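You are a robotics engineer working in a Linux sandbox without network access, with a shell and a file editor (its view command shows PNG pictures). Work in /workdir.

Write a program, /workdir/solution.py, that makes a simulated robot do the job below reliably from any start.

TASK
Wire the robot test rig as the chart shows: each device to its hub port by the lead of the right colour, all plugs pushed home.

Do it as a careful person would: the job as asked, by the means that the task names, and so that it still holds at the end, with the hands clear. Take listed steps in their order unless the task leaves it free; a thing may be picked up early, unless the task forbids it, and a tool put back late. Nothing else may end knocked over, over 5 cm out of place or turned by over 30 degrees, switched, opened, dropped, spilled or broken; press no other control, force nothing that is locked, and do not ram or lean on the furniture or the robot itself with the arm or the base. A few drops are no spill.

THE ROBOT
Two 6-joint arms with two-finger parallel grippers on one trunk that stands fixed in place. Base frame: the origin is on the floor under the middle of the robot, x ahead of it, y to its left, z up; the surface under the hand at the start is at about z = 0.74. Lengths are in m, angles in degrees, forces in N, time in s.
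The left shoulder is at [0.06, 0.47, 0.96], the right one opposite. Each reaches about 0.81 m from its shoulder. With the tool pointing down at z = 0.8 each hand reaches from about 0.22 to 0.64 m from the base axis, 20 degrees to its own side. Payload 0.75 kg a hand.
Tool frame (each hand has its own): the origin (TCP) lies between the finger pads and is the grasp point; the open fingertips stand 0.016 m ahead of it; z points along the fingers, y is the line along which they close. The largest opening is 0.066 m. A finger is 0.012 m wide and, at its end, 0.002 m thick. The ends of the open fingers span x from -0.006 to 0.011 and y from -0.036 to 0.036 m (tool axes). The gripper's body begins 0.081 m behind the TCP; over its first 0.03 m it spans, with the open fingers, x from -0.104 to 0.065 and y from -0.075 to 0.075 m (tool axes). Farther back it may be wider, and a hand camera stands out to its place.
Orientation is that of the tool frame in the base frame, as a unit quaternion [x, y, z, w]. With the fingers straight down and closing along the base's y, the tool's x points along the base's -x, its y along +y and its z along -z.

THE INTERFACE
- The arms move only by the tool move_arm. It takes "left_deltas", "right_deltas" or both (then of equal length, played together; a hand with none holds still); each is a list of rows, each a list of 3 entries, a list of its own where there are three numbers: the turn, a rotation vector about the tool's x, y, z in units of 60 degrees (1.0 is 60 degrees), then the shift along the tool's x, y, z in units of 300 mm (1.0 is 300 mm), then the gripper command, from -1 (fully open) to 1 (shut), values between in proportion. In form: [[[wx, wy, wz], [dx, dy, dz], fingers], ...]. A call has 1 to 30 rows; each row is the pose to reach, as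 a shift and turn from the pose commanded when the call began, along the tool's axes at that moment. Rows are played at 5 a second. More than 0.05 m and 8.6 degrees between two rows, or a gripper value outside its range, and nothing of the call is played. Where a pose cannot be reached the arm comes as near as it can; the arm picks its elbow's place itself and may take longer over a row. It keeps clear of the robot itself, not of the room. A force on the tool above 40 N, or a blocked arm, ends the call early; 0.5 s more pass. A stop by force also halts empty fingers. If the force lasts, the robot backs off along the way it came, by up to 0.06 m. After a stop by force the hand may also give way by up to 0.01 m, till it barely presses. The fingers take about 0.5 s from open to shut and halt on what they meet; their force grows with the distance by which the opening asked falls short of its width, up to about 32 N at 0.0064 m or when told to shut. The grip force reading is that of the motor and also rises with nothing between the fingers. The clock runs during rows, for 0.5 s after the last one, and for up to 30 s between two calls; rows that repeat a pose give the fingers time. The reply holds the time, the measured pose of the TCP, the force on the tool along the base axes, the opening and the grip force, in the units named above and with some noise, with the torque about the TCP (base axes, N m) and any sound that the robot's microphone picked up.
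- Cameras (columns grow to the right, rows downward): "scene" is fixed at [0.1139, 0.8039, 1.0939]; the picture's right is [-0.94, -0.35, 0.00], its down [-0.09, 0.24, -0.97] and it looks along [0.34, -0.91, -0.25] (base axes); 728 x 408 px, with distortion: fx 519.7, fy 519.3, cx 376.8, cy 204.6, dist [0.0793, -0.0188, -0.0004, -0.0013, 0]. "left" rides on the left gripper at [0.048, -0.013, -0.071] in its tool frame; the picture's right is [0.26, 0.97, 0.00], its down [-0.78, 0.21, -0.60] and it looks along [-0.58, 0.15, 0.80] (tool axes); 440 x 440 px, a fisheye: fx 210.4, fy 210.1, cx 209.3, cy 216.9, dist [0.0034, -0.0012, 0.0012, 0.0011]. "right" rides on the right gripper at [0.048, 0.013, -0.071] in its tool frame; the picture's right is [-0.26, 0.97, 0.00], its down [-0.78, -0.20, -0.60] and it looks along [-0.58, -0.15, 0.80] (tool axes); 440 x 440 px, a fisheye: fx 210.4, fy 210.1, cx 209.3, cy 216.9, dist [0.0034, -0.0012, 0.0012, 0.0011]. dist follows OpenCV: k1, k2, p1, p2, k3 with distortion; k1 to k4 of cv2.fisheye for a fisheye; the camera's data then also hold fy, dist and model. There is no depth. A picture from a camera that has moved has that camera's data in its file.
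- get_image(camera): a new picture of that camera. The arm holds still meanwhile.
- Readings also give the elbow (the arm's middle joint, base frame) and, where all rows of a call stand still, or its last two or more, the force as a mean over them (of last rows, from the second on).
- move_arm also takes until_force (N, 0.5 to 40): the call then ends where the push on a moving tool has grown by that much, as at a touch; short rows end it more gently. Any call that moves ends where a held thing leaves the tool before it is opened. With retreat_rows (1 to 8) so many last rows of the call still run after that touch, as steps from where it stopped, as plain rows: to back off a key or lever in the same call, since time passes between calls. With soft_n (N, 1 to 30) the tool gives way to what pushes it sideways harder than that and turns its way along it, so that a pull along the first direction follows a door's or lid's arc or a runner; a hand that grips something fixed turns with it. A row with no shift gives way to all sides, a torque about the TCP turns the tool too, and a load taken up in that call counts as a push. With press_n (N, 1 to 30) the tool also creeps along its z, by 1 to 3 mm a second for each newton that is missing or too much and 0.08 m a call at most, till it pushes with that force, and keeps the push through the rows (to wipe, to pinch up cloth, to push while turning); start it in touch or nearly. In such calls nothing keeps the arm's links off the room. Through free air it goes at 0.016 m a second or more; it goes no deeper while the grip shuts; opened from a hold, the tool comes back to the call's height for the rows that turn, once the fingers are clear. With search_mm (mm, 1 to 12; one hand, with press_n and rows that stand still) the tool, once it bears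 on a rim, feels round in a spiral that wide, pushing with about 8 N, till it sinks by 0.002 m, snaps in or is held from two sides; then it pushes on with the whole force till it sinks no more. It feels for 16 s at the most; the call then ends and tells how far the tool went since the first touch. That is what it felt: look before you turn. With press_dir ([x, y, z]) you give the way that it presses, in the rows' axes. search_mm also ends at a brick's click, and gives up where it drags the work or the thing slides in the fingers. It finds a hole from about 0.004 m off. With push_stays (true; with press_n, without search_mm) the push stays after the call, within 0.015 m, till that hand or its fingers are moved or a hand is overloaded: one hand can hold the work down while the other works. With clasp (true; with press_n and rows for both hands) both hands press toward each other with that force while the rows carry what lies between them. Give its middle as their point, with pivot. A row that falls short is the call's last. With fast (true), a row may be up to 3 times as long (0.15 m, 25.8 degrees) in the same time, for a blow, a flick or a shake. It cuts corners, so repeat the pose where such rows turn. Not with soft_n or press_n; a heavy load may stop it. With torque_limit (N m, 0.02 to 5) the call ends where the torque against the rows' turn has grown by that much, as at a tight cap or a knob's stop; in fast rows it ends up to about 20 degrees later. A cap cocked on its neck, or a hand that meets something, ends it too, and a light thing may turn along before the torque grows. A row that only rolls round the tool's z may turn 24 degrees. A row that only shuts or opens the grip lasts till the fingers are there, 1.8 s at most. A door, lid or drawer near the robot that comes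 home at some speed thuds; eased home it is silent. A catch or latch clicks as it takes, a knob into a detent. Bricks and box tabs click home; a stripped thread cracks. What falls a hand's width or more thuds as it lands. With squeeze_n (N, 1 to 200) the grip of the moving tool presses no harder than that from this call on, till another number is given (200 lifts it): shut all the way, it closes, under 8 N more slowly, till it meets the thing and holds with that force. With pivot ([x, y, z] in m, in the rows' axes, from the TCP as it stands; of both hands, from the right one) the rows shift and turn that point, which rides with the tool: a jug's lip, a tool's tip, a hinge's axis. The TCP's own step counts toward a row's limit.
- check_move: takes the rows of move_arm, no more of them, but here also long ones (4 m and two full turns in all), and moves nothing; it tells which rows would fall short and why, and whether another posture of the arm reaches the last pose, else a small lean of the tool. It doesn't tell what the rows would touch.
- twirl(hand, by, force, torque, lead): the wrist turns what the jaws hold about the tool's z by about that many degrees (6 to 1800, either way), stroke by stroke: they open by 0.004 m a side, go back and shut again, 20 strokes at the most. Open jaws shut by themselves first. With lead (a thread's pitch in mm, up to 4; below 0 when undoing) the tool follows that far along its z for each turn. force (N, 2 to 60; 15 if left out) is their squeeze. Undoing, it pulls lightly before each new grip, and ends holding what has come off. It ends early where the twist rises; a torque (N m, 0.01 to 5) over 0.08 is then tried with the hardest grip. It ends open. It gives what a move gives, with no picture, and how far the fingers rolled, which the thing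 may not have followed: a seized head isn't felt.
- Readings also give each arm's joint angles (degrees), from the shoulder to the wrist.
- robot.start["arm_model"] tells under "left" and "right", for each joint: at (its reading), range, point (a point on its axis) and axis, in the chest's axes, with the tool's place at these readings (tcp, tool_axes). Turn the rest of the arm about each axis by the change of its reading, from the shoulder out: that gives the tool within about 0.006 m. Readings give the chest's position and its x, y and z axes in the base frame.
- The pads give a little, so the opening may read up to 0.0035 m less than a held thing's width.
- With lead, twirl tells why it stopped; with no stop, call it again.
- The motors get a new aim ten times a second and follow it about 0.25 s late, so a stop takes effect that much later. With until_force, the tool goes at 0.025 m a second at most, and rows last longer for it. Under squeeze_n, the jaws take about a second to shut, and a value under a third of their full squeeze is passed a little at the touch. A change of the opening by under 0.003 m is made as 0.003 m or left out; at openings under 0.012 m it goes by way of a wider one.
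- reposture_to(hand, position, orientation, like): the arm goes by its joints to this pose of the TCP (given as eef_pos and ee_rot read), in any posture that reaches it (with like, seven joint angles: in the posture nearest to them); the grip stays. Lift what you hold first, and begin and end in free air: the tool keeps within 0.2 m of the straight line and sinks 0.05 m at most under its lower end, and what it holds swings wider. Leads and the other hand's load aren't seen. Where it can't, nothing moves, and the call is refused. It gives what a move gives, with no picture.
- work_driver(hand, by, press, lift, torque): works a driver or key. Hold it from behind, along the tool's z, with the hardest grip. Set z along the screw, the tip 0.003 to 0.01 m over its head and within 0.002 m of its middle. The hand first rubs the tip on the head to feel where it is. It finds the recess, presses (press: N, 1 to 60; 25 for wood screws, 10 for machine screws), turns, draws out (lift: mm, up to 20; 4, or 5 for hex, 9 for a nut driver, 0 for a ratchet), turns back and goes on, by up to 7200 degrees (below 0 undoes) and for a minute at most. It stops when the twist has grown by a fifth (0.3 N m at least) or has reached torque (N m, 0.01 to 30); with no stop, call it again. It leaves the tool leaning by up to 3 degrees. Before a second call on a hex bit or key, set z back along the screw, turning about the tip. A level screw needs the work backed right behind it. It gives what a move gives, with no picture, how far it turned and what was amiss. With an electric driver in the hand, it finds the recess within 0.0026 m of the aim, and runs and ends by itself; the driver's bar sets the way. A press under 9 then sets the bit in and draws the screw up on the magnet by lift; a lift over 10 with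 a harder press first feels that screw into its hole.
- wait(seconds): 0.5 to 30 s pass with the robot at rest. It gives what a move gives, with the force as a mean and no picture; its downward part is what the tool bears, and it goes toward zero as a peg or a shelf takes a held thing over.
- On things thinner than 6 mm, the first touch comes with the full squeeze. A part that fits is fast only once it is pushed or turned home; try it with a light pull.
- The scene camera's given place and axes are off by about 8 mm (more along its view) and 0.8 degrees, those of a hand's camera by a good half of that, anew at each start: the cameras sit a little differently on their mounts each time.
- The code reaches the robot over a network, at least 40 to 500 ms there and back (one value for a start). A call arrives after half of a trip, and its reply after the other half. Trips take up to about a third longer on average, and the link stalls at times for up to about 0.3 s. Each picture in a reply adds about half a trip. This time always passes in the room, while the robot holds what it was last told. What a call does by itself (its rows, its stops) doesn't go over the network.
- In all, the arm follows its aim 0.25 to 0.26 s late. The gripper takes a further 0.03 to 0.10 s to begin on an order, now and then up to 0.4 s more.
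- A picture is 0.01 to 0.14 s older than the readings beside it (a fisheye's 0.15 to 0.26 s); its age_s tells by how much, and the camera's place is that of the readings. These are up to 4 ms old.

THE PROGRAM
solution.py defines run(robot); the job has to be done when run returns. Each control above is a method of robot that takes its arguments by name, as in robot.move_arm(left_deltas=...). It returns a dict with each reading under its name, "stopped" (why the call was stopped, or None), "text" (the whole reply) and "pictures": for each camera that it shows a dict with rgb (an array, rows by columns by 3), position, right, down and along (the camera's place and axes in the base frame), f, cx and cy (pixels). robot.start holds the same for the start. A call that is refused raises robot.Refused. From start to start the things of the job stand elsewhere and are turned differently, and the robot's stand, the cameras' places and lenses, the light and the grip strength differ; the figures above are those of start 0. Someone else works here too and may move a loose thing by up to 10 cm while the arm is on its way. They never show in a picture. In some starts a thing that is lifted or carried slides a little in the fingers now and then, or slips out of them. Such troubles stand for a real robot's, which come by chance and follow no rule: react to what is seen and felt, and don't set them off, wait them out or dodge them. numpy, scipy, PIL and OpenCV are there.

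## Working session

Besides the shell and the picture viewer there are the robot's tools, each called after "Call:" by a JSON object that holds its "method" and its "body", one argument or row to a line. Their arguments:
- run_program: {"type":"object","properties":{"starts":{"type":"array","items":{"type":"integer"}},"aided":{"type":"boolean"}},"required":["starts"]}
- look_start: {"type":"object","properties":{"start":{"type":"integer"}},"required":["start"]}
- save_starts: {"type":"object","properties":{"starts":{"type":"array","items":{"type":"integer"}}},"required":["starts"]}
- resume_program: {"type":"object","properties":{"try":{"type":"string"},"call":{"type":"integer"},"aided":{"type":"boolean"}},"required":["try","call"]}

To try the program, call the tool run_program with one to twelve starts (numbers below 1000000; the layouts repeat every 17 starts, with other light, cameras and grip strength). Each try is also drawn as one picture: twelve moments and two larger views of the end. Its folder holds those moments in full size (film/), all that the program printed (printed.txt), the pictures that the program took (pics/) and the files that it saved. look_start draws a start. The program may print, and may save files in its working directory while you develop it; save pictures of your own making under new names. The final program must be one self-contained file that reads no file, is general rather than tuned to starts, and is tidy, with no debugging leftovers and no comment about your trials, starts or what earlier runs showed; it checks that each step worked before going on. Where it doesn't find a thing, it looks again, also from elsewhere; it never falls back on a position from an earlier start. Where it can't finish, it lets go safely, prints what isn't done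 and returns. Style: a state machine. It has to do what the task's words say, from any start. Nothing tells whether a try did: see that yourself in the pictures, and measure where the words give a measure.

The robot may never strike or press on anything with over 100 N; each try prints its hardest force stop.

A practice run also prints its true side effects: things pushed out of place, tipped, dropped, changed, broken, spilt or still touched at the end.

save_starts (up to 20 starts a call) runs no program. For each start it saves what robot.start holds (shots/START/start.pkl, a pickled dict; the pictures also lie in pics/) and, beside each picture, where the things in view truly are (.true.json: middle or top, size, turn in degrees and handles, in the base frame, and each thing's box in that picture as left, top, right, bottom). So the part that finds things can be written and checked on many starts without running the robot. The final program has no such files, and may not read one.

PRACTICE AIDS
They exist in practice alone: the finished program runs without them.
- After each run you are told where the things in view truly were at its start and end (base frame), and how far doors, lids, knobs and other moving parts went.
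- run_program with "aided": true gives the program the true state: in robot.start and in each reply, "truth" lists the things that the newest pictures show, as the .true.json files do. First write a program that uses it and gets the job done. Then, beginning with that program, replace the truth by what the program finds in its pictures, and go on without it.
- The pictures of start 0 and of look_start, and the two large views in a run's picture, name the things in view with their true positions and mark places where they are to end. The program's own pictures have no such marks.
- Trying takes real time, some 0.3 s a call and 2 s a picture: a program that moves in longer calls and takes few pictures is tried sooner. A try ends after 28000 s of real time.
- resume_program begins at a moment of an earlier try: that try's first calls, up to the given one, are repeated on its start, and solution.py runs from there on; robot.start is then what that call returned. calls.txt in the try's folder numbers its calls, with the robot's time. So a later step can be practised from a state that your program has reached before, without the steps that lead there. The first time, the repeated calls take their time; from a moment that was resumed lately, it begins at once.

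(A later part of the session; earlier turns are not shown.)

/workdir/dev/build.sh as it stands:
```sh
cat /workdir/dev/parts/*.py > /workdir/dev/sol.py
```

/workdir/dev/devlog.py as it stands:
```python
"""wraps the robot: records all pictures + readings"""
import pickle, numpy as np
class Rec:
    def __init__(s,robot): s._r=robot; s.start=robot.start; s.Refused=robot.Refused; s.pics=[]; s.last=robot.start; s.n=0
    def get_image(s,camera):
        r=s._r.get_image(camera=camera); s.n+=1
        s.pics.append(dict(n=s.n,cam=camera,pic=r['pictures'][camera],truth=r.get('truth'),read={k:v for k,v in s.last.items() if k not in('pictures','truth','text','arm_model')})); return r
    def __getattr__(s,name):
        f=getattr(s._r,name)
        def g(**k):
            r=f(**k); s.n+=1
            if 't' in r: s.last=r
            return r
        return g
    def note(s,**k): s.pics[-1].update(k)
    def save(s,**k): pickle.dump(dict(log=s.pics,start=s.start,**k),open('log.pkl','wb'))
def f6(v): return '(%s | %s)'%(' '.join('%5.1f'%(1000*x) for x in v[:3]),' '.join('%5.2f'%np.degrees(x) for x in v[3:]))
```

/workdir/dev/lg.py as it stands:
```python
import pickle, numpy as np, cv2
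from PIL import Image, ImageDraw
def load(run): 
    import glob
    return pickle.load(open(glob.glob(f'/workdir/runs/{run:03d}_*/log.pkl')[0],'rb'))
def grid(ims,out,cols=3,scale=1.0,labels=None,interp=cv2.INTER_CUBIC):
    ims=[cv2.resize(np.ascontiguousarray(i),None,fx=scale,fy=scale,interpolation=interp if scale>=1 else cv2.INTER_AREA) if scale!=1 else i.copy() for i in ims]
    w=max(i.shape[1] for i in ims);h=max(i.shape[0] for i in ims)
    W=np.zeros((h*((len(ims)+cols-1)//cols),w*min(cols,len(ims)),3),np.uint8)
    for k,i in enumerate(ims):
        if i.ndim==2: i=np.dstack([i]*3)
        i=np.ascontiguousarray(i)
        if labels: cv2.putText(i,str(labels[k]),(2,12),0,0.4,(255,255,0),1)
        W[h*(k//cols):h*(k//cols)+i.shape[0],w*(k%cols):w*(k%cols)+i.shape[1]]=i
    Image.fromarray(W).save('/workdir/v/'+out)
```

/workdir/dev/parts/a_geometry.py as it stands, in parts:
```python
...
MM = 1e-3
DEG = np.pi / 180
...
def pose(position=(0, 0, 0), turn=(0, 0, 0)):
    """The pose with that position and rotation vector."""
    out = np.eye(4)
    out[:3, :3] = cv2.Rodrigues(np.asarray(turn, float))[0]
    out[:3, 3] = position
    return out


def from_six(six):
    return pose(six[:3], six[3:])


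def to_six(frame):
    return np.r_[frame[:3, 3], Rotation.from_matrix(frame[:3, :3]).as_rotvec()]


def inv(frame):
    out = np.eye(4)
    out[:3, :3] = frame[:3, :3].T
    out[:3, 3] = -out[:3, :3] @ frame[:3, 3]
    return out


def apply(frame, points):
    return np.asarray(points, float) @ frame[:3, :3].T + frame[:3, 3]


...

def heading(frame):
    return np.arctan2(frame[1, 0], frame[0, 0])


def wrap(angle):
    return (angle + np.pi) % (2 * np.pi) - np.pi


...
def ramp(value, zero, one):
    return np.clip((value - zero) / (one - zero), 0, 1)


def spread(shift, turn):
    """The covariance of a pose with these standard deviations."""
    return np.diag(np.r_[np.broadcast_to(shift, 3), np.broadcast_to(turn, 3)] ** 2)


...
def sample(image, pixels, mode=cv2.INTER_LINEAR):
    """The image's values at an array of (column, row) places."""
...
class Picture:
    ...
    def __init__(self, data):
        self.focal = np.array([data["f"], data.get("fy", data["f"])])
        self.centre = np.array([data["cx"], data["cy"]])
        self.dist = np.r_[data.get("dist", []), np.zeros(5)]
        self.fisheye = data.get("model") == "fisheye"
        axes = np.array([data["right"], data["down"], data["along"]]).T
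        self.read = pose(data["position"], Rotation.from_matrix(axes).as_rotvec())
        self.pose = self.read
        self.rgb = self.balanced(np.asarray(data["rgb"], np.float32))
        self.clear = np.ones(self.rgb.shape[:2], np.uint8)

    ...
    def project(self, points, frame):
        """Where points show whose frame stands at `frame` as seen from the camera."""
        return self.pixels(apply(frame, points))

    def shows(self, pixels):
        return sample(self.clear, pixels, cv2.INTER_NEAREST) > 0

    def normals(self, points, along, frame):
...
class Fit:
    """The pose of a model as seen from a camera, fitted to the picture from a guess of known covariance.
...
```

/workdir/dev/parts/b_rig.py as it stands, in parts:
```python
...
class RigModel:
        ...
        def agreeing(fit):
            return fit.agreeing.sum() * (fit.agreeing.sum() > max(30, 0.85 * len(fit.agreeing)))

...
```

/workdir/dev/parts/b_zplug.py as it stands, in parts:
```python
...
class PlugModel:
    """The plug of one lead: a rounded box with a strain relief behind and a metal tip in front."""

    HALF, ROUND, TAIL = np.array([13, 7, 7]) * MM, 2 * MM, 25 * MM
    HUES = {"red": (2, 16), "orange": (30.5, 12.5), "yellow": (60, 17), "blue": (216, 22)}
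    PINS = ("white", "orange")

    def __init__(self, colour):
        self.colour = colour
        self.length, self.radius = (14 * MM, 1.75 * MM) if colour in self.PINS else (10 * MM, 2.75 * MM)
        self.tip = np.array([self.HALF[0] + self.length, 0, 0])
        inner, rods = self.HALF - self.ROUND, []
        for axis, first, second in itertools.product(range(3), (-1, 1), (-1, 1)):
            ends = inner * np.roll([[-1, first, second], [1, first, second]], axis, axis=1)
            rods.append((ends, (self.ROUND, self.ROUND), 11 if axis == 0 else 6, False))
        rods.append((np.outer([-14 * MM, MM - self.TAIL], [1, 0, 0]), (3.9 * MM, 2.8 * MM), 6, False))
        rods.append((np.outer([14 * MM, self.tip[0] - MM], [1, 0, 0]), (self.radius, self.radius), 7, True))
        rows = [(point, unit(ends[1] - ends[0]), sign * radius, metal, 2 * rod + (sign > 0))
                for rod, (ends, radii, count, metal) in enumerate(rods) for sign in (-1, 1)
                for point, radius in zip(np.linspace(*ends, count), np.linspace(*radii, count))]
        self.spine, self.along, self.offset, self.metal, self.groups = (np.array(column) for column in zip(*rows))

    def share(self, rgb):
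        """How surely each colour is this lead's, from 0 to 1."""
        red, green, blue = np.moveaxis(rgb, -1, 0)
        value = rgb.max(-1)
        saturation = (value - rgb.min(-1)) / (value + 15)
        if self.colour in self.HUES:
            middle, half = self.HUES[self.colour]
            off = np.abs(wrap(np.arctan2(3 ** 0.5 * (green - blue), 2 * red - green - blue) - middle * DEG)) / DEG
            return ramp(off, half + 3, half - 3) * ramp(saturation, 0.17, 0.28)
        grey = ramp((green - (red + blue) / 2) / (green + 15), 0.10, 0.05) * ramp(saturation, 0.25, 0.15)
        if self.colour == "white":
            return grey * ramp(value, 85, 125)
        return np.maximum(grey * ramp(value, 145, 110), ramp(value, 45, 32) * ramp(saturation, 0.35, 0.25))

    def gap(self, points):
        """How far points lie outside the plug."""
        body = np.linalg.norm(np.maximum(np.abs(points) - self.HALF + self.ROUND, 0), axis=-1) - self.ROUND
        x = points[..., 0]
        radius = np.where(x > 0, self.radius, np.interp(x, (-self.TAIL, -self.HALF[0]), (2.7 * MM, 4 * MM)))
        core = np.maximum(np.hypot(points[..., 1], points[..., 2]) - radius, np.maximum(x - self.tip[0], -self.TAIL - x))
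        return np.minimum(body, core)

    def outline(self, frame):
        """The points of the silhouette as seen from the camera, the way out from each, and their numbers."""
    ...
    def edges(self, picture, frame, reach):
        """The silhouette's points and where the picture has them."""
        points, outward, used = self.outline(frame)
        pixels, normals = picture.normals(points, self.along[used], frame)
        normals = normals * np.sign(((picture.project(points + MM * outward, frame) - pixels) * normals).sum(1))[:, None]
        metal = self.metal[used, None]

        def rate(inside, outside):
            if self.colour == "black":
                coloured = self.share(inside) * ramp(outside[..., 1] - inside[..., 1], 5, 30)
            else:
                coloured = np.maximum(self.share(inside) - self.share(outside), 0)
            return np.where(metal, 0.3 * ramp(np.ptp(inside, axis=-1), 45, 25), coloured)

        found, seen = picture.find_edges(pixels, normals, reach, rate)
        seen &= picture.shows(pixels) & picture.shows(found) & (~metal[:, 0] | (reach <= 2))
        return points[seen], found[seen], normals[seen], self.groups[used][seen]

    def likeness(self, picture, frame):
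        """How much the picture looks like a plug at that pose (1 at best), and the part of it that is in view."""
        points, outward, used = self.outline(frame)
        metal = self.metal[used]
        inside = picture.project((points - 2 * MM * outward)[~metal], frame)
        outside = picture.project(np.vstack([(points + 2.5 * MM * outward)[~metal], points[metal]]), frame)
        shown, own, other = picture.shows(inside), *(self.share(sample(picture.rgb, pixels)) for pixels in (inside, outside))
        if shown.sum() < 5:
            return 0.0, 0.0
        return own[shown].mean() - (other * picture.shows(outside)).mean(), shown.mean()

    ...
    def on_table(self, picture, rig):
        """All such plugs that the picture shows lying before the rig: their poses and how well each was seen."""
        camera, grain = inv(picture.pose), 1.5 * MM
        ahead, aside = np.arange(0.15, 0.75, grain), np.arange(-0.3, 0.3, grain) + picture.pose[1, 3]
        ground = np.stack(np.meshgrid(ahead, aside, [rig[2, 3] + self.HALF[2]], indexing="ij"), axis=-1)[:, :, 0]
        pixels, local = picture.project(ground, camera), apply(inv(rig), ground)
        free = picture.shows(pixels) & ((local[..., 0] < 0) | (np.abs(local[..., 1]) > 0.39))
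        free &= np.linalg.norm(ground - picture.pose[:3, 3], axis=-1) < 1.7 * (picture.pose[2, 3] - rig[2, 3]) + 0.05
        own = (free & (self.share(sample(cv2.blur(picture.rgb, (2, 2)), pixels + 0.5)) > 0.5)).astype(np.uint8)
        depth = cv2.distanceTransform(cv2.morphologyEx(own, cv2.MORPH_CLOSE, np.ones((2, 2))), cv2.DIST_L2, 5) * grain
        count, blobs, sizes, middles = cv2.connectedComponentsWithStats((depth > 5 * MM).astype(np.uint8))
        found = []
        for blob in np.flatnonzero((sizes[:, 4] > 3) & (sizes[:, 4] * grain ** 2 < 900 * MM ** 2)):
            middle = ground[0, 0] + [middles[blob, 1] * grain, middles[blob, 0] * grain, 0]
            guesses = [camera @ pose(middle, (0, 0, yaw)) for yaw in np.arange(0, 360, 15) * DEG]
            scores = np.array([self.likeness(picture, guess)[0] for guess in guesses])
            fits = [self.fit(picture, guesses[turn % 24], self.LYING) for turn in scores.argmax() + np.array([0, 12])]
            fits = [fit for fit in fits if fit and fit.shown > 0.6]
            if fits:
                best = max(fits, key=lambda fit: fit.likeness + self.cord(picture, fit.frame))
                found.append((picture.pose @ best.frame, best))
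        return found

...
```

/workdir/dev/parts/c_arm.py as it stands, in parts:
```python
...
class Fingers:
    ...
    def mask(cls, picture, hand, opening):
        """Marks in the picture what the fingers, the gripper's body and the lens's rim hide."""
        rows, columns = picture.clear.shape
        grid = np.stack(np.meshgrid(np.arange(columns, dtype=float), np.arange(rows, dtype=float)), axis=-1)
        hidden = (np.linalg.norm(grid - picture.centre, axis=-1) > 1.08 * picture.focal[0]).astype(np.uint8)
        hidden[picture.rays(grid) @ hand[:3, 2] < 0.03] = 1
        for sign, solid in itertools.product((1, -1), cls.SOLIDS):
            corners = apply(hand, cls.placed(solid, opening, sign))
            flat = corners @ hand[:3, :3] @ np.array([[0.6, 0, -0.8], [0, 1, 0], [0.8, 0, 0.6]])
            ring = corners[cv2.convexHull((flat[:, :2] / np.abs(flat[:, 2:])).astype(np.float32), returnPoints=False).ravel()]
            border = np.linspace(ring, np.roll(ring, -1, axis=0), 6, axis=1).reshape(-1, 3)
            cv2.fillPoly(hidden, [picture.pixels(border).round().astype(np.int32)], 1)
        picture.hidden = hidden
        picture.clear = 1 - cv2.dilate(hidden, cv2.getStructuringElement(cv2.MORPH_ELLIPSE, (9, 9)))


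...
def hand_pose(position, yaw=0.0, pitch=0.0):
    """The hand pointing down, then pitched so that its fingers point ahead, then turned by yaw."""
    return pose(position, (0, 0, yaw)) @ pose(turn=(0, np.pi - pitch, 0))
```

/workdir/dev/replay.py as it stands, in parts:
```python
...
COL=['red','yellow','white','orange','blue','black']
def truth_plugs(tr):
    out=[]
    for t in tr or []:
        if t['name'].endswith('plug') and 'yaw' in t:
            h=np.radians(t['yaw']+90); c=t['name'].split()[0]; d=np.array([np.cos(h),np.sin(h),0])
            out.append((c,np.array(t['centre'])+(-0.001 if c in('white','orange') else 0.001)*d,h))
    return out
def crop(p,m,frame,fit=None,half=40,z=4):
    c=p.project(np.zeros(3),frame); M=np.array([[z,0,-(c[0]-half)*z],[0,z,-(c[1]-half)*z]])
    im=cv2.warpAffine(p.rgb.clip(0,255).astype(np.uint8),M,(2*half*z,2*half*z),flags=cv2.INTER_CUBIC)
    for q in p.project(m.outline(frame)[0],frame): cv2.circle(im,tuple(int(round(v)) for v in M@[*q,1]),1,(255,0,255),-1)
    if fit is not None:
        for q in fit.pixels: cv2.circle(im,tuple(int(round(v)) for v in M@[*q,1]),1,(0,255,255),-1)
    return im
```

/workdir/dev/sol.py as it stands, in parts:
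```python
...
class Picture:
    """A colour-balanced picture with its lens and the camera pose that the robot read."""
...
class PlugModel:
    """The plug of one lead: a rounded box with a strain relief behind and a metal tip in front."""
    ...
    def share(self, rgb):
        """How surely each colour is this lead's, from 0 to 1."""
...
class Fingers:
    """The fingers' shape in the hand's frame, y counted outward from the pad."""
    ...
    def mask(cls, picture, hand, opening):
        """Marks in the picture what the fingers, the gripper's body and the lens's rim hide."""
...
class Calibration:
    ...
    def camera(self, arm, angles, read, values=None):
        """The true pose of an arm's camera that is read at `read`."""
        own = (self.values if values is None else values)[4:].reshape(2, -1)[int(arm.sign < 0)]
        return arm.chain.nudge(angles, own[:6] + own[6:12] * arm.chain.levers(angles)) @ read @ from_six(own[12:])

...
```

Call:
{"method": "run_program", "body": {
  "starts": [0]
}}

```text
start 0: the program crashed; ended at 45 s after 28 calls; force stops 0; side effects: rig white lead a is still touched; picture: runs/010_start0/film.png
truly, at the start (base frame, m): red lead middle [0.261, 0.168, 0.744]; red plug middle [0.342, 0.242, 0.747], turned -62.0 degrees; red plug middle [0.367, 0.186, 0.747], turned -65.0 degrees; yellow lead middle [0.331, 0.235, 0.743]; yellow plug middle [0.414, 0.305, 0.747], turned -66.0 degrees; yellow plug middle [0.439, 0.249, 0.747], turned -67.0 degrees; white lead middle [0.261, 0.042, 0.744]; white plug middle [0.345, 0.111, 0.747], turned -66.0 degrees; white plug middle [0.372, 0.056, 0.747], turned -70.0 degrees; orange lead middle [0.261, -0.036, 0.743]; orange plug middle [0.371, -0.054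, 0.747], turned -116.0 degrees; orange plug middle [0.344, -0.11, 0.747], turned -116.0 degrees; blue lead middle [0.284, -0.368, 0.743]; blue plug middle [0.374, -0.307, 0.747], turned -73.0 degrees; blue plug middle [0.393, -0.367, 0.747], turned -73.0 degrees; black lead middle [0.28, -0.184, 0.743]
truly, at the end (base frame, m): red lead middle [0.261, 0.168, 0.744]; red plug middle [0.342, 0.242, 0.747], turned -62.0 degrees; red plug middle [0.367, 0.186, 0.747], turned -65.0 degrees; yellow lead middle [0.331, 0.235, 0.743]; yellow plug middle [0.414, 0.305, 0.747], turned -66.0 degrees; yellow plug middle [0.439, 0.249, 0.747], turned -67.0 degrees; white lead middle [0.262, 0.043, 0.758]; white plug middle [0.344, 0.115, 0.792], turned -64.0 degrees; white plug middle [0.372, 0.055, 0.747], turned -69.0 degrees; orange lead middle [0.261, -0.036, 0.743]; orange plug middle [0.371, -0.054, 0.747], turned -116.0 degrees; orange plug middle [0.344, -0.11, 0.747], turned -116.0 degrees; blue lead middle [0.284, -0.368, 0.743]; blue plug middle [0.374, -0.307, 0.747], turned -73.0 degrees; blue plug middle [0.393, -0.367, 0.747], turned -73.0 degrees; black lead middle [0.28, -0.184, 0.743]
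   look pre (299, 0) (  2.0  -0.6  -0.8 |  0.12  0.11 -0.12)
   plug ( -5.4   2.3  -0.9 |  8.87 -0.84 -18.17) 0.87 39 64
   land [1.08 0.37 0.15]
   land [-0.51 -0.11  0.15] [-3.8  5.   0.5]
   look pre (183, 0) (  0.5  -1.7   0.4 |  0.18  0.11 -0.07)
   plug (  9.6  -1.1   1.1 | -4.10 -0.79 -3.80) 0.7 37 43
   land [1.25 0.2  1.22]
   land [-0.09  0.55  0.16] [ 0.1 -1.2  2. ]
   grip 0.013 32.5 [-0.1   0.76 -0.14] [-0.3 -0.6  0.2]
   held exp ( -0.2  -0.7   0.1 |  6.18  0.21 -0.24)
   look lifted (188, 0) (  1.8  -1.3  -0.5 |  0.21 -0.04 -0.04)
Traceback (most recent call last):
  File "solution.py", line 9, in run
    held=s.pick(A,m,max(P,key=lambda F:F[1,3]),pitch=15)
  File "/workdir/dev/exp1.py", line 45, in pick
    return s.inhand(A,m,s.look(A,tag='lifted'),held,spread((3*MM,.3*MM,1.5*MM),(.3*DEG,2*DEG,.5*DEG)))
           ~~~~~~~~^^^^^^^^^^^^^^^^^^^^^^^^^^^^^^^^^^^^^^^^^^^^^^^^^^^^^^^^^^^^^^^^^^^^^^^^^^^^^^^^^^^
  File "/workdir/dev/exp1.py", line 47, in inhand
    f=m.fit(p,A.hand@held,cov); held=inv(A.hand)@f.frame; s.robot.note(plug=f.frame,colour=m.colour)
                                                 ^^^^^^^
AttributeError: 'NoneType' object has no attribute 'frame'
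```

```bash
cd /workdir; grep -v "^right_\|^chest\|^left_[te]" runs/010_start0/printed.txt | cut -c1-400
```

```text
   look pre (299, 0) (  2.0  -0.6  -0.8 |  0.12  0.11 -0.12)
   plug ( -5.4   2.3  -0.9 |  8.87 -0.84 -18.17) 0.87 39 64
   land [1.08 0.37 0.15]
   land [-0.51 -0.11  0.15] [-3.8  5.   0.5]
   look pre (183, 0) (  0.5  -1.7   0.4 |  0.18  0.11 -0.07)
   plug (  9.6  -1.1   1.1 | -4.10 -0.79 -3.80) 0.7 37 43
   land [1.25 0.2  1.22]
   land [-0.09  0.55  0.16] [ 0.1 -1.2  2. ]
   grip 0.013 32.5 [-0.1   0.76 -0.14] [-0.3 -0.6  0.2]
   held exp ( -0.2  -0.7   0.1 |  6.18  0.21 -0.24)
   look lifted (188, 0) (  1.8  -1.3  -0.5 |  0.21 -0.04 -0.04)
Traceback (most recent call last):
  File "solution.py", line 9, in run
    held=s.pick(A,m,max(P,key=lambda F:F[1,3]),pitch=15)
  File "/workdir/dev/exp1.py", line 45, in pick
    return s.inhand(A,m,s.look(A,tag='lifted'),held,spread((3*MM,.3*MM,1.5*MM),(.3*DEG,2*DEG,.5*DEG)))
           ~~~~~~~~^^^^^^^^^^^^^^^^^^^^^^^^^^^^^^^^^^^^^^^^^^^^^^^^^^^^^^^^^^^^^^^^^^^^^^^^^^^^^^^^^^^
  File "/workdir/dev/exp1.py", line 47, in inhand
    f=m.fit(p,A.hand@held,cov); held=inv(A.hand)@f.frame; s.robot.note(plug=f.frame,colour=m.colour)
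                                                 ^^^^^^^
AttributeError: 'NoneType' object has no attribute 'frame'
```

```bash
cd /workdir/dev; python - <<'EOF'
from replay import *
L=load(10); m=PlugModel('white'); ims=[]
for i in (7,8,9,10):
    l=L['log'][i]; p=Picture(l['pic']); im=p.rgb.clip(0,255).astype(np.uint8); ims+=[im[60:300,100:340],(m.share(p.rgb)*255).astype(np.uint8)[60:300,100:340]]
    print(l['pic']['rgb'][200:230:4,200],p.rgb[200:230:4,200].astype(int)) if i==10 else 0
grid(ims,'a.png',cols=4,scale=1.8)
EOF
```

```text
[[ 98  91  84]
 [122 115 106]
 [134 127 119]
 [146 139 128]
 [124 117 108]
 [ 87  83  75]
 [ 92  98  82]
 [148 169 142]] [[108 104  95]
 [135 132 120]
 [148 146 135]
 [161 160 145]
 [137 134 122]
 [ 96  95  85]
 [102 113  93]
 [164 194 161]]
```

View /workdir/v/a.png

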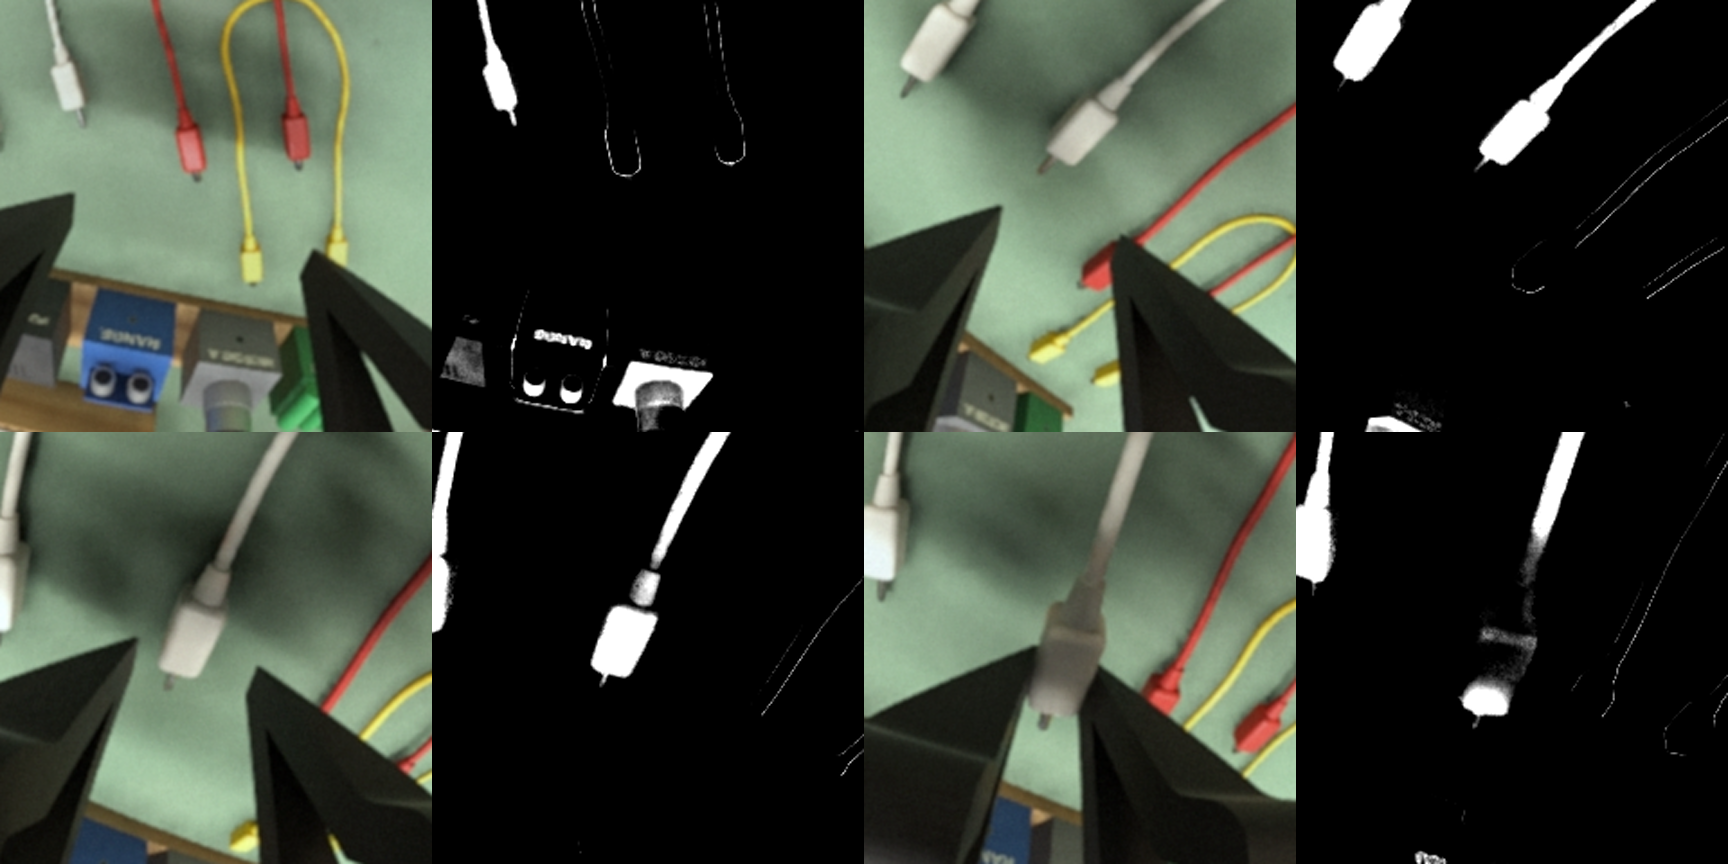

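```bash
cd /workdir/dev; python - <<'EOF'
s=open('parts/b_zplug.py').read()
a=s.index('        grey = ramp((green'); b=s.index('    def gap(')
s=s[:a]+'''        grey = ramp((green - (red + blue) / 2) / (green + 15), 0.125, 0.06) * ramp(saturation, 0.27, 0.17)
        if self.colour == "white":
            return grey * ramp(value, 42, 62)
        return np.maximum(grey * ramp(value, 145, 110), ramp(value, 45, 32) * ramp(saturation, 0.35, 0.25))

'''+s[b:]
a=s.index('    def likeness(')
s=s[:a]+'''    def probes(self, frame):
        """Points that should show the plug's colour, and points round it that should not."""
        points, outward, used = self.outline(frame)
        metal = self.metal[used]
        return (points - 1.5 * MM * outward)[~metal], np.vstack([(points + 2 * MM * outward)[~metal], points[metal]])

    def likeness(self, picture, inside, outside):
        """How much the picture looks like a plug (1 at best) at probes in the camera's frame, and how much of it shows."""
        inside, outside = picture.pixels(inside), picture.pixels(outside)
        shown, own, other = picture.shows(inside), *(self.share(sample(picture.rgb, pixels)) for pixels in (inside, outside))
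        return (own * shown).sum(-1) / np.maximum(shown.sum(-1), 10) - (other * picture.shows(outside)).mean(-1), shown.mean(-1)

    def best_of(self, picture, frame, changes):
        """That one of the changed poses at which the picture looks most like a plug, and how much."""
        frames = frame @ changes
        inside, outside = (points @ frames[:, :3, :3].swapaxes(1, 2) + frames[:, None, :3, 3] for points in self.probes(frame))
        scores = self.likeness(picture, inside, outside)[0]
        return frames[scores.argmax()], scores.max()

    def fit(self, picture, guess, covariance, reaches=(4, 3, 2)):
        """Fits the plug's pose as seen from the camera. Returns the fit, or None where no such plug shows."""
        fit = Fit(picture, guess, covariance, lambda frame, reach: self.edges(picture, frame, reach), reaches)
        inside, outside = (apply(fit.frame, points) for points in self.probes(fit.frame))
        fit.likeness, fit.shown = self.likeness(picture, inside, outside)
        own, around = (np.mean(sample(picture.rgb, picture.pixels(points))) for points in (inside, outside))
        fit.light = own > 0.8 * around
        return fit if fit.agreeing.sum() >= 10 and fit.likeness > 0.4 else None

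    def cord(self, picture, frame):
        """How surely a cord leaves the plug's rear end, from 0 to 1."""
        turns, reaches = np.meshgrid(np.arange(-40, 41, 4) * DEG, np.array([7, 10, 13, 16]) * MM)
        points = np.stack([-self.TAIL - reaches * np.cos(turns), reaches * np.sin(turns), -0.15 * reaches], axis=-1)
        pixels = picture.project(points, frame)
        return np.where(picture.shows(pixels), self.share(sample(picture.rgb, pixels)), 0.3).max(1).mean()

    def blobs(self, picture, rig):
        """The middles of the patches of this colour on the table that are too thick for a cord."""
        grain = 1.5 * MM
        ahead, aside = np.arange(0.15, 0.75, grain), np.arange(-0.3, 0.3, grain) + picture.pose[1, 3]
        ground = np.stack(np.meshgrid(ahead, aside, [rig[2, 3] + self.HALF[2]], indexing="ij"), axis=-1)[:, :, 0]
        pixels, local = picture.project(ground, inv(picture.pose)), apply(inv(rig), ground)
        free = picture.shows(pixels) & ((local[..., 0] < 0) | (np.abs(local[..., 1]) > 0.39))
        free &= np.linalg.norm(ground - picture.pose[:3, 3], axis=-1) < 1.6 * (picture.pose[2, 3] - rig[2, 3]) + 0.03
        own = (free & (self.share(sample(cv2.blur(picture.rgb, (3, 3)), pixels)) > 0.5)).astype(np.uint8)
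        depth = cv2.distanceTransform(cv2.morphologyEx(own, cv2.MORPH_CLOSE, np.ones((3, 3))), cv2.DIST_L2, 5) * grain
        smooth = cv2.GaussianBlur(depth, (0, 0), 2)
        peaks = (smooth == cv2.dilate(smooth, np.ones((9, 9)))) & (depth > 5 * MM) & (depth < 17 * MM)
        return ground[peaks][np.argsort(-smooth[peaks])[:8]]

    def on_table(self, picture, rig):
        """The fits of all such plugs that the picture shows lying before the rig, each with its `pose` in the room."""
        found = []
        for middle in self.blobs(picture, rig):
            trials = [self.best_of(picture, inv(picture.pose) @ pose(middle, (0, 0, yaw)), self.NEARBY)
                      for yaw in np.arange(0, 360, 30) * DEG]
            best = int(np.argmax([score for _, score in trials]))
            fits = [self.fit(picture, trials[turn % 12][0], self.LYING) for turn in (best, best + 6)]
            fits = [fit for fit in fits if fit and fit.shown > 0.6 and fit.likeness > 0.5
                    and (self.colour in self.HUES or fit.light == (self.colour == "white"))]
            if fits:
                fit = max(fits, key=lambda fit: fit.likeness + 0.5 * self.cord(picture, fit.frame))
                fit.pose = picture.pose @ fit.frame
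                found.append(fit)
        return distinct(sorted(found, key=lambda fit: -fit.likeness), 12 * MM)


def distinct(sightings, gap):
    """The sightings without those that lie within the gap of an earlier one."""
    kept = []
    for sighting in sightings:
        if all(distance(sighting.pose, other.pose) > gap for other in kept):
            kept.append(sighting)
    return kept
'''
s=s.replace('''    PINS = ("white", "orange")
''','''    PINS = ("white", "orange")
    LYING = spread((4 * MM, 4 * MM, 1.5 * MM), (2 * DEG, 2 * DEG, 10 * DEG))
    NEARBY = np.array([pose((x * MM, y * MM, 0), (0, 0, yaw * DEG))
                       for x in range(-8, 9, 2) for y in range(-4, 5, 2) for yaw in range(-15, 16, 6)])
''')
open('parts/b_zplug.py','w').write(s)
s=open('parts/a_geometry.py').read()
s=s.replace('''def heading(frame):''','''def distance(first, second):
    return np.linalg.norm(first[:3, 3] - second[:3, 3])


def heading(frame):''')
open('parts/a_geometry.py','w').write(s)
s=open('parts/b_rig.py').read()
s=s.replace('distance','length')
open('parts/b_rig.py','w').write(s)
EOF
sh build.sh
cat >> replay.py <<'EOF'
def logged(l):
    p=Picture(l['pic']); p.pose=l['pose']; Fingers.mask(p,l['hand'],l['width']); return p
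EOF
cat > t_plug.py <<'EOF'
from replay import *
import time
V=pickle.load(open('v8.pkl','rb')); L=load(8); T=truth_plugs(L['start']['truth']); rig=pose([.5333,.0516,.7393])
J=[(p,T,rig) for p in V]; L=load(10); T=truth_plugs(load(9)['start']['truth']); J+=[(logged(l),T,l['rig']) for l in L['log'][4:10]]
ims=[];lab=[]
for i,(p,T,rig) in enumerate(J):
    t=time.time(); s=''
    for c in COL:
        m=PlugModel(c)
        for f in m.on_table(p,rig):
            tt=[x for x in T if x[0]==c]; F=f.pose
            if tt:
                x=min(tt,key=lambda x:np.linalg.norm(x[1]-F[:3,3])); e=(F[:3,3]-x[1])*1000; e='%.0f,%.0f,%.0f %.0f'%(*e,np.degrees(wrap(heading(F)-x[2])))
            else: e='%.0f,%.0f %.0f'%(*F[:2,3]*1000,np.degrees(heading(F)))
            s+=' | %s %s L%.2f'%(c[:3],e,f.likeness)
            if i in(11,17,18,19): ims.append(crop(p,m,f.frame,f,half=36,z=3)); lab.append('%d %.2f %d/%d'%(i,f.likeness,f.agreeing.sum(),len(f.agreeing)))
    print(i,round(time.time()-t,1),s)
grid(ims,'a.png',cols=8,labels=lab)
EOF
python t_plug.py
```

```text
0 0.7  | red -5,1,-1 -0 L0.94 | red -7,2,-1 0 L0.92 | yel -5,2,-1 -0 L0.84 | yel -6,2,-1 -3 L0.74 | whi -5,0,-1 -2 L0.60
1 1.1  | red -6,2,-1 -1 L0.95 | red -5,1,-1 -1 L0.94 | yel -5,2,-0 176 L0.73 | yel -6,2,0 -3 L0.72 | whi -4,-1,-1 -1 L0.66 | whi -6,1,-0 2 L0.58 | ora -6,0,-0 -1 L0.84
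2 0.6  | red -6,2,-0 0 L0.87 | red -7,2,-0 -0 L0.86 | whi -5,2,-2 -0 L0.82 | whi -5,1,-2 0 L0.78 | ora -7,2,-0 -176 L0.73
3 0.6  | red -7,1,1 0 L0.92 | red -6,2,0 -1 L0.92 | yel -6,2,0 -0 L0.81 | whi -5,1,0 -1 L0.73 | whi -8,2,1 3 L0.65
4 0.4  | yel -7,1,1 -3 L0.83 | yel -7,3,-2 -0 L0.82
5 0.8  | red -6,1,0 -0 L0.98 | red -6,1,-0 -0 L0.98 | yel -5,3,-2 -1 L0.77 | bla 222,316 -88 L0.62
6 1.2  | red -6,3,-1 -1 L0.94 | red -6,3,-0 1 L0.92 | yel -6,2,-1 19 L0.65 | whi -5,2,-1 1 L0.75 | whi -5,1,-1 -178 L0.59 | ora -6,1,-1 0 L0.87 | ora -6,1,-2 1 L0.81
7 0.8  | ora -7,1,-0 -1 L0.72 | blu -7,2,-0 1 L0.98 | blu -7,1,-1 2 L0.91 | bla 457,-122 -22 L0.64 | bla 442,-167 -15 L0.63
8 1.0  | whi -4,4,-2 0 L0.68 | whi -5,4,-1 1 L0.65 | ora -6,1,-0 -1 L0.95 | ora -7,2,0 -2 L0.62 | blu -7,2,-1 0 L0.92 | blu -7,2,-0 1 L0.89 | bla 442,-167 -15 L0.86 | bla 458,-122 -21 L0.63
9 0.8  | whi -5,2,-1 -1 L0.89 | ora -6,1,-1 -0 L0.93 | ora -7,1,0 1 L0.92 | bla 442,-167 -14 L0.55 | bla 458,-123 -20 L0.51
10 0.7  | whi -4,4,-2 1 L0.76 | ora -7,1,0 -1 L0.97 | ora -7,1,0 -0 L0.95 | bla 442,-166 -16 L0.90 | bla 458,-122 -21 L0.63
11 0.6  | blu -7,2,-0 1 L0.98 | bla 442,-167 -15 L0.94 | bla 458,-122 -25 L0.56
12 0.7  | ora -7,1,-1 -4 L0.75 | blu -6,1,-1 1 L0.90
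13 0.8  | whi -7,2,-0 1 L0.86 | ora -7,1,-0 -1 L0.91 | ora -6,1,-0 1 L0.87
14 0.6  | red -4,2,-1 -1 L0.93 | red -5,2,-0 -4 L0.90 | whi -2,2,-3 1 L0.90 | whi -3,1,-0 -1 L0.59
15 0.6  | red -3,0,0 -0 L0.94 | yel -1,1,-1 -1 L0.81 | whi -2,1,-2 179 L0.85 | whi -2,-1,-1 -1 L0.73
16 0.4  | yel -2,-1,-0 0 L0.87 | yel -3,0,-0 -0 L0.85
17 0.9  | red -5,-0,1 1 L0.98 | red -5,1,-0 -1 L0.95 | yel -3,0,-1 1 L0.86 | whi -4,-2,-0 0 L0.66 | whi -5,-0,0 2 L0.63 | ora -4,-0,0 3 L0.86
18 0.5  | whi -5,-1,-1 -0 L0.96 | whi -5,-1,-0 0 L0.80
19 0.5  | whi -1,-1,-2 0 L0.84 | whi -2,2,-2 4 L0.82
```

View /workdir/v/a.png

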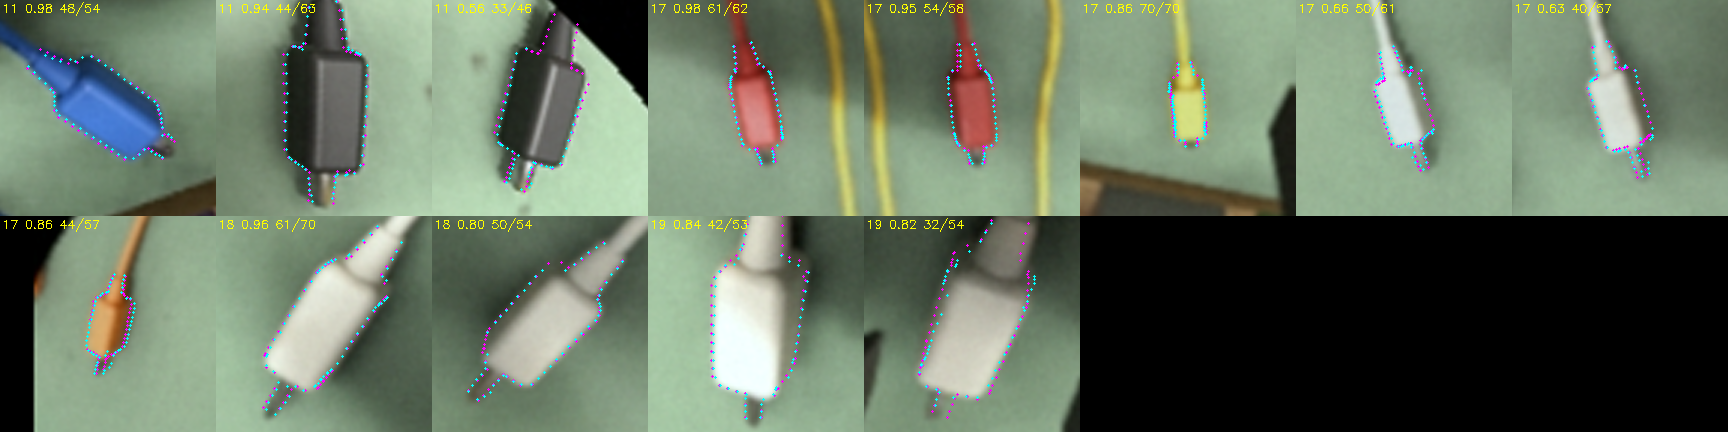

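```bash
cd /workdir/dev; python - <<'EOF'
s=open('parts/b_zplug.py').read()
s=s.replace("11 if axis == 0 else 6","11 if axis == 0 else 8")
s=s.replace("seen &= picture.shows(pixels) & picture.shows(found) & (~metal[:, 0] | (reach <= 2))","seen &= picture.shows(found, margin=False) & (~metal[:, 0] | (reach <= 2))")
s=s.replace('''    def cord(self''','''    def in_hand(self, picture, hand, held):
        """The fit of the plug between the fingers, where it was `held` or has slid to, or None."""
        slid = self.best_of(picture, hand @ held, self.SLIDES)[0]
        fits = [self.fit(picture, hand @ held, self.HELD), self.fit(picture, slid, self.SLID, (6, 4, 3, 2))]
        fits = [(fit.likeness + fit.agreeing.sum() / 100 - doubt, fit) for fit, doubt in zip(fits, (0, 0.08)) if fit]
        return max(fits, key=lambda rated: rated[0])[1] if fits else None

    def cord(self''')
s=s.replace('''    NEARBY =''','''    HELD = spread((1.5 * MM, 0.3 * MM, 0.8 * MM), (0.3 * DEG, 1.5 * DEG, 0.5 * DEG))
    SLID = spread((3 * MM, 0.3 * MM, 3 * MM), (0.3 * DEG, 6 * DEG, 0.5 * DEG))
    SLIDES = np.array([pose((x * MM, 0, z * MM), (0, pitch * DEG, 0))
                       for x in range(-10, 11, 2) for z in range(-6, 5, 2) for pitch in range(-30, 31, 6)])
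    NEARBY =''')
open('parts/b_zplug.py','w').write(s)
s=open('parts/a_geometry.py').read()
s=s.replace('''    def shows(self, pixels):
        return sample(self.clear, pixels, cv2.INTER_NEAREST) > 0
''','''    def shows(self, pixels, margin=True):
        """Whether pixels are in view: well clear of the hand, or without margin just clear of it."""
        return sample(self.clear, pixels, cv2.INTER_NEAREST) > int(margin)
''').replace("self.clear = np.ones(self.rgb.shape[:2], np.uint8)","self.clear = np.full(self.rgb.shape[:2], 2, np.uint8)")
open('parts/a_geometry.py','w').write(s)
s=open('parts/c_arm.py').read()
s=s.replace('''        picture.hidden = hidden
        picture.clear = 1 - cv2.dilate(''','''        picture.clear = 2 - hidden - cv2.dilate(''')
open('parts/c_arm.py','w').write(s)
EOF
sh build.sh
cat > t_hand.py <<'EOF'
from replay import *
def G(pitch,tip=1.5):
    th=pitch*DEG; return hand_pose([-3*MM,0,(tip-7+7.8*np.sin(th)+16*np.cos(th))*MM],0,th)
ims=[];lab=[]
for run,idx,c,pt in ((9,(10,11,12,14,16),'yellow',20),(10,(10,),'white',15)):
    L=load(run); m=PlugModel(c)
    for i in idx:
        l=L['log'][i]; p=logged(l); held=inv(G(pt))
        for off in ([0,0,0,0,0,0],[4*MM,0,0,0,0,0],[0,0,3*MM,0,0,0],[0,0,0,0,10*DEG,0]):
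            f=m.in_hand(p,l['hand'],held@from_six(np.array(off,float)))
            h=G(pt)@inv(l['hand'])@f.frame
            print(run,i,f6(to_six(h)),'tip',((apply(h,m.tip)-m.tip)*1000).round(1),round(f.likeness,2),f.agreeing.sum(),len(f.agreeing))
            if not any(off):
                q=Picture(l['pic']); q.rgb=q.rgb*1.6; q.rgb[p.clear==0]+=[0,0,40]; ims.append(crop(q,m,f.frame,f,half=55,z=5))
grid(ims,'a.png',cols=3)
EOF
python t_hand.py
```

```text
9 10 ( -0.4   0.2   0.2 |  0.05 -1.19  0.08) tip [-0.4  0.2  0.7] 0.95 23 28
9 10 (  0.6   0.3  -0.0 |  0.01  0.88  0.03) tip [ 0.6  0.3 -0.4] 0.95 20 20
9 10 ( -0.0   0.3  -0.2 |  0.07 -3.52 -0.00) tip [-0.1  0.3  1.2] 0.95 27 29
9 10 ( -0.0   0.3  -0.2 |  0.05 -3.66 -0.02) tip [-0.1  0.3  1.2] 0.95 27 29
9 11 ( -0.1   0.2   0.3 |  0.00  0.69 -0.03) tip [-0.1  0.1  0. ] 0.88 22 22
9 11 (  0.5   0.3   0.0 | -0.01  1.21 -0.08) tip [ 0.5  0.2 -0.4] 0.89 20 20
9 11 (  7.9  -0.0   0.9 | -0.02 29.83  0.05) tip [  4.8   0.  -10.5] 0.9 20 23
9 11 (  0.6   0.1   1.4 |  0.01 10.16 -0.12) tip [ 0.2  0.1 -2.6] 0.87 18 19
9 12 ( -0.1   0.2   0.0 |  0.05 -0.83 -0.23) tip [-0.1  0.1  0.3] 0.92 22 24
9 12 (  0.9   0.3  -0.2 |  0.01  1.38 -0.19) tip [ 0.8  0.3 -0.7] 0.94 16 17
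9 12 ( -0.3   0.1  -0.1 |  0.03 -2.19 -0.19) tip [-0.3  0.1  0.8] 0.94 22 25
9 12 ( -0.3   0.1  -0.1 |  0.04 -1.87 -0.19) tip [-0.3  0.1  0.7] 0.94 21 24
9 14 ( -1.0  -0.1   0.6 | -0.02  0.03  0.32) tip [-1.   0.   0.6] 0.92 22 26
9 14 ( -1.4  -0.1   0.8 | -0.02 -1.75 -0.19) tip [-1.4 -0.2  1.5] 0.96 25 29
9 14 ( -1.5  -0.2   1.0 | -0.06 -0.21  0.18) tip [-1.5 -0.1  1.1] 0.93 23 27
9 14 ( -1.7  -0.3   1.4 | -0.04  1.08  0.33) tip [-1.7 -0.1  0.9] 0.94 24 28
9 16 ( -2.2  -0.1   1.2 |  0.06 -1.71 -0.10) tip [-2.3 -0.1  1.9] 0.94 20 28
9 16 ( -3.0  -0.1   1.9 |  0.10 -4.68 -0.29) tip [-3.  -0.3  3.8] 0.93 27 28
9 16 ( -3.0  -0.1   2.0 |  0.08 -4.06 -0.15) tip [-3.  -0.2  3.6] 0.93 27 28
9 16 ( -3.0  -0.2   2.0 |  0.09 -4.22 -0.20) tip [-3.1 -0.2  3.7] 0.92 27 28
10 10 (  0.7   1.5  -2.0 |  0.16 26.97  0.44) tip [ -2.2   1.7 -14.2] 0.9 27 31
10 10 (  0.7   1.5  -2.0 |  0.16 26.97  0.44) tip [ -2.2   1.7 -14.2] 0.9 27 31
10 10 ( -7.8  -0.5   4.0 |  0.02 26.99  0.03) tip [-10.7  -0.5  -8.2] 0.81 18 24
10 10 ( -0.6   1.2  -0.6 |  0.22 28.37  0.63) tip [ -3.9   1.5 -13.5] 0.9 25 31
```

View /workdir/v/a.png

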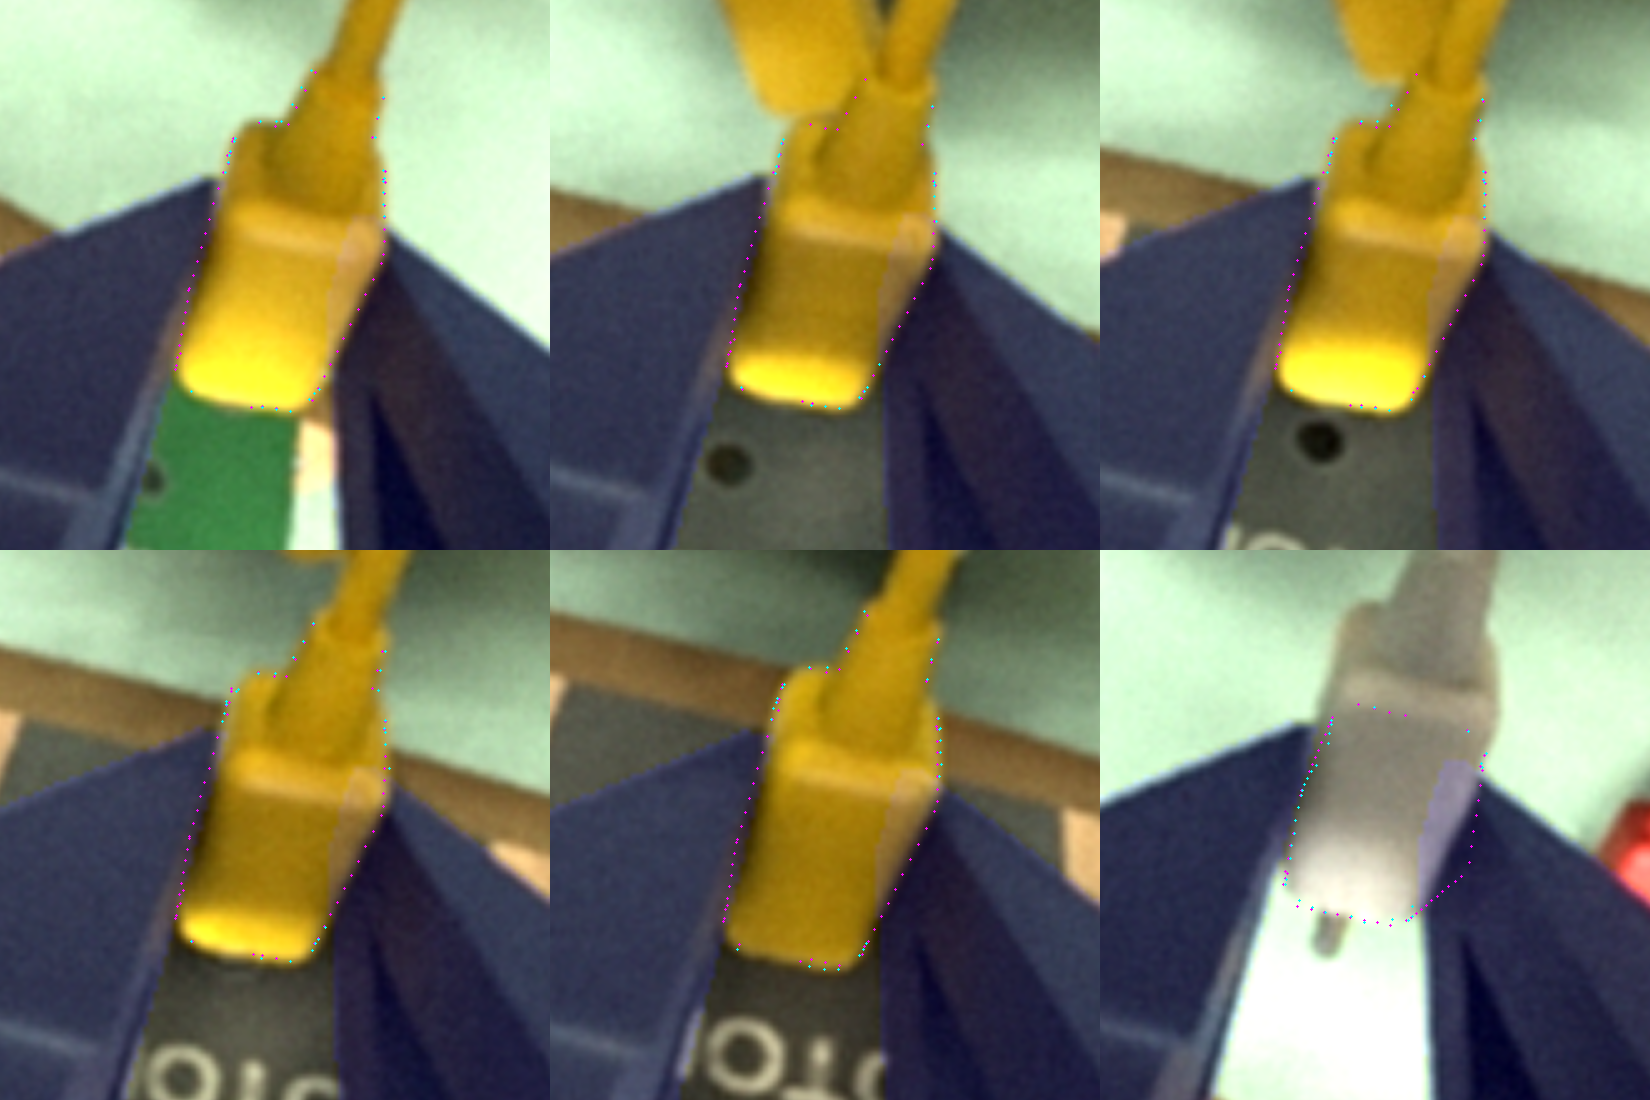

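Call:
{"method": "run_program", "body": {
  "starts": [0]
}}

```text
start 0: the program crashed; ended at 29 s after 18 calls; force stops 0; side effects: none; picture: runs/011_start0/film.png
truly, at the start (base frame, m): red lead middle [0.261, 0.168, 0.744]; red plug middle [0.342, 0.242, 0.747], turned -62.0 degrees; red plug middle [0.367, 0.186, 0.747], turned -65.0 degrees; yellow lead middle [0.331, 0.235, 0.743]; yellow plug middle [0.414, 0.305, 0.747], turned -66.0 degrees; yellow plug middle [0.439, 0.249, 0.747], turned -67.0 degrees; white lead middle [0.261, 0.042, 0.744]; white plug middle [0.345, 0.111, 0.747], turned -66.0 degrees; white plug middle [0.372, 0.056, 0.747], turned -70.0 degrees; orange lead middle [0.261, -0.036, 0.743]; orange plug middle [0.371, -0.054, 0.747], turned -116.0 degrees; orange plug middle [0.344, -0.11, 0.747], turned -116.0 degrees; blue lead middle [0.284, -0.368, 0.743]; blue plug middle [0.374, -0.307, 0.747], turned -73.0 degrees; blue plug middle [0.393, -0.367, 0.747], turned -73.0 degrees; black lead middle [0.28, -0.184, 0.743]
truly, at the end (base frame, m): red lead middle [0.261, 0.168, 0.744]; red plug middle [0.342, 0.242, 0.747], turned -62.0 degrees; red plug middle [0.367, 0.186, 0.747], turned -65.0 degrees; yellow lead middle [0.331, 0.235, 0.743]; yellow plug middle [0.414, 0.305, 0.747], turned -66.0 degrees; yellow plug middle [0.439, 0.249, 0.747], turned -67.0 degrees; white lead middle [0.261, 0.042, 0.744]; white plug middle [0.345, 0.111, 0.747], turned -66.0 degrees; white plug middle [0.372, 0.056, 0.747], turned -70.0 degrees; orange lead middle [0.261, -0.036, 0.743]; orange plug middle [0.371, -0.054, 0.747], turned -116.0 degrees; orange plug middle [0.344, -0.11, 0.747], turned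 -116.0 degrees; blue lead middle [0.284, -0.368, 0.743]; blue plug middle [0.374, -0.307, 0.747], turned -73.0 degrees; blue plug middle [0.393, -0.367, 0.747], turned -73.0 degrees; black lead middle [0.28, -0.184, 0.743]
Traceback (most recent call last):
  File "solution.py", line 8, in run
    m=PlugModel(col); P=s.find(m)
                        ~~~~~~^^^
  File "/workdir/dev/exp1.py", line 26, in find
    out+=[(np.linalg.norm(f.frame[:3,3]),F) for F,f in m.on_table(p,s.cal.rig()) if f.likeness>.6]
                                                ^^^
TypeError: cannot unpack non-iterable Fit object
```

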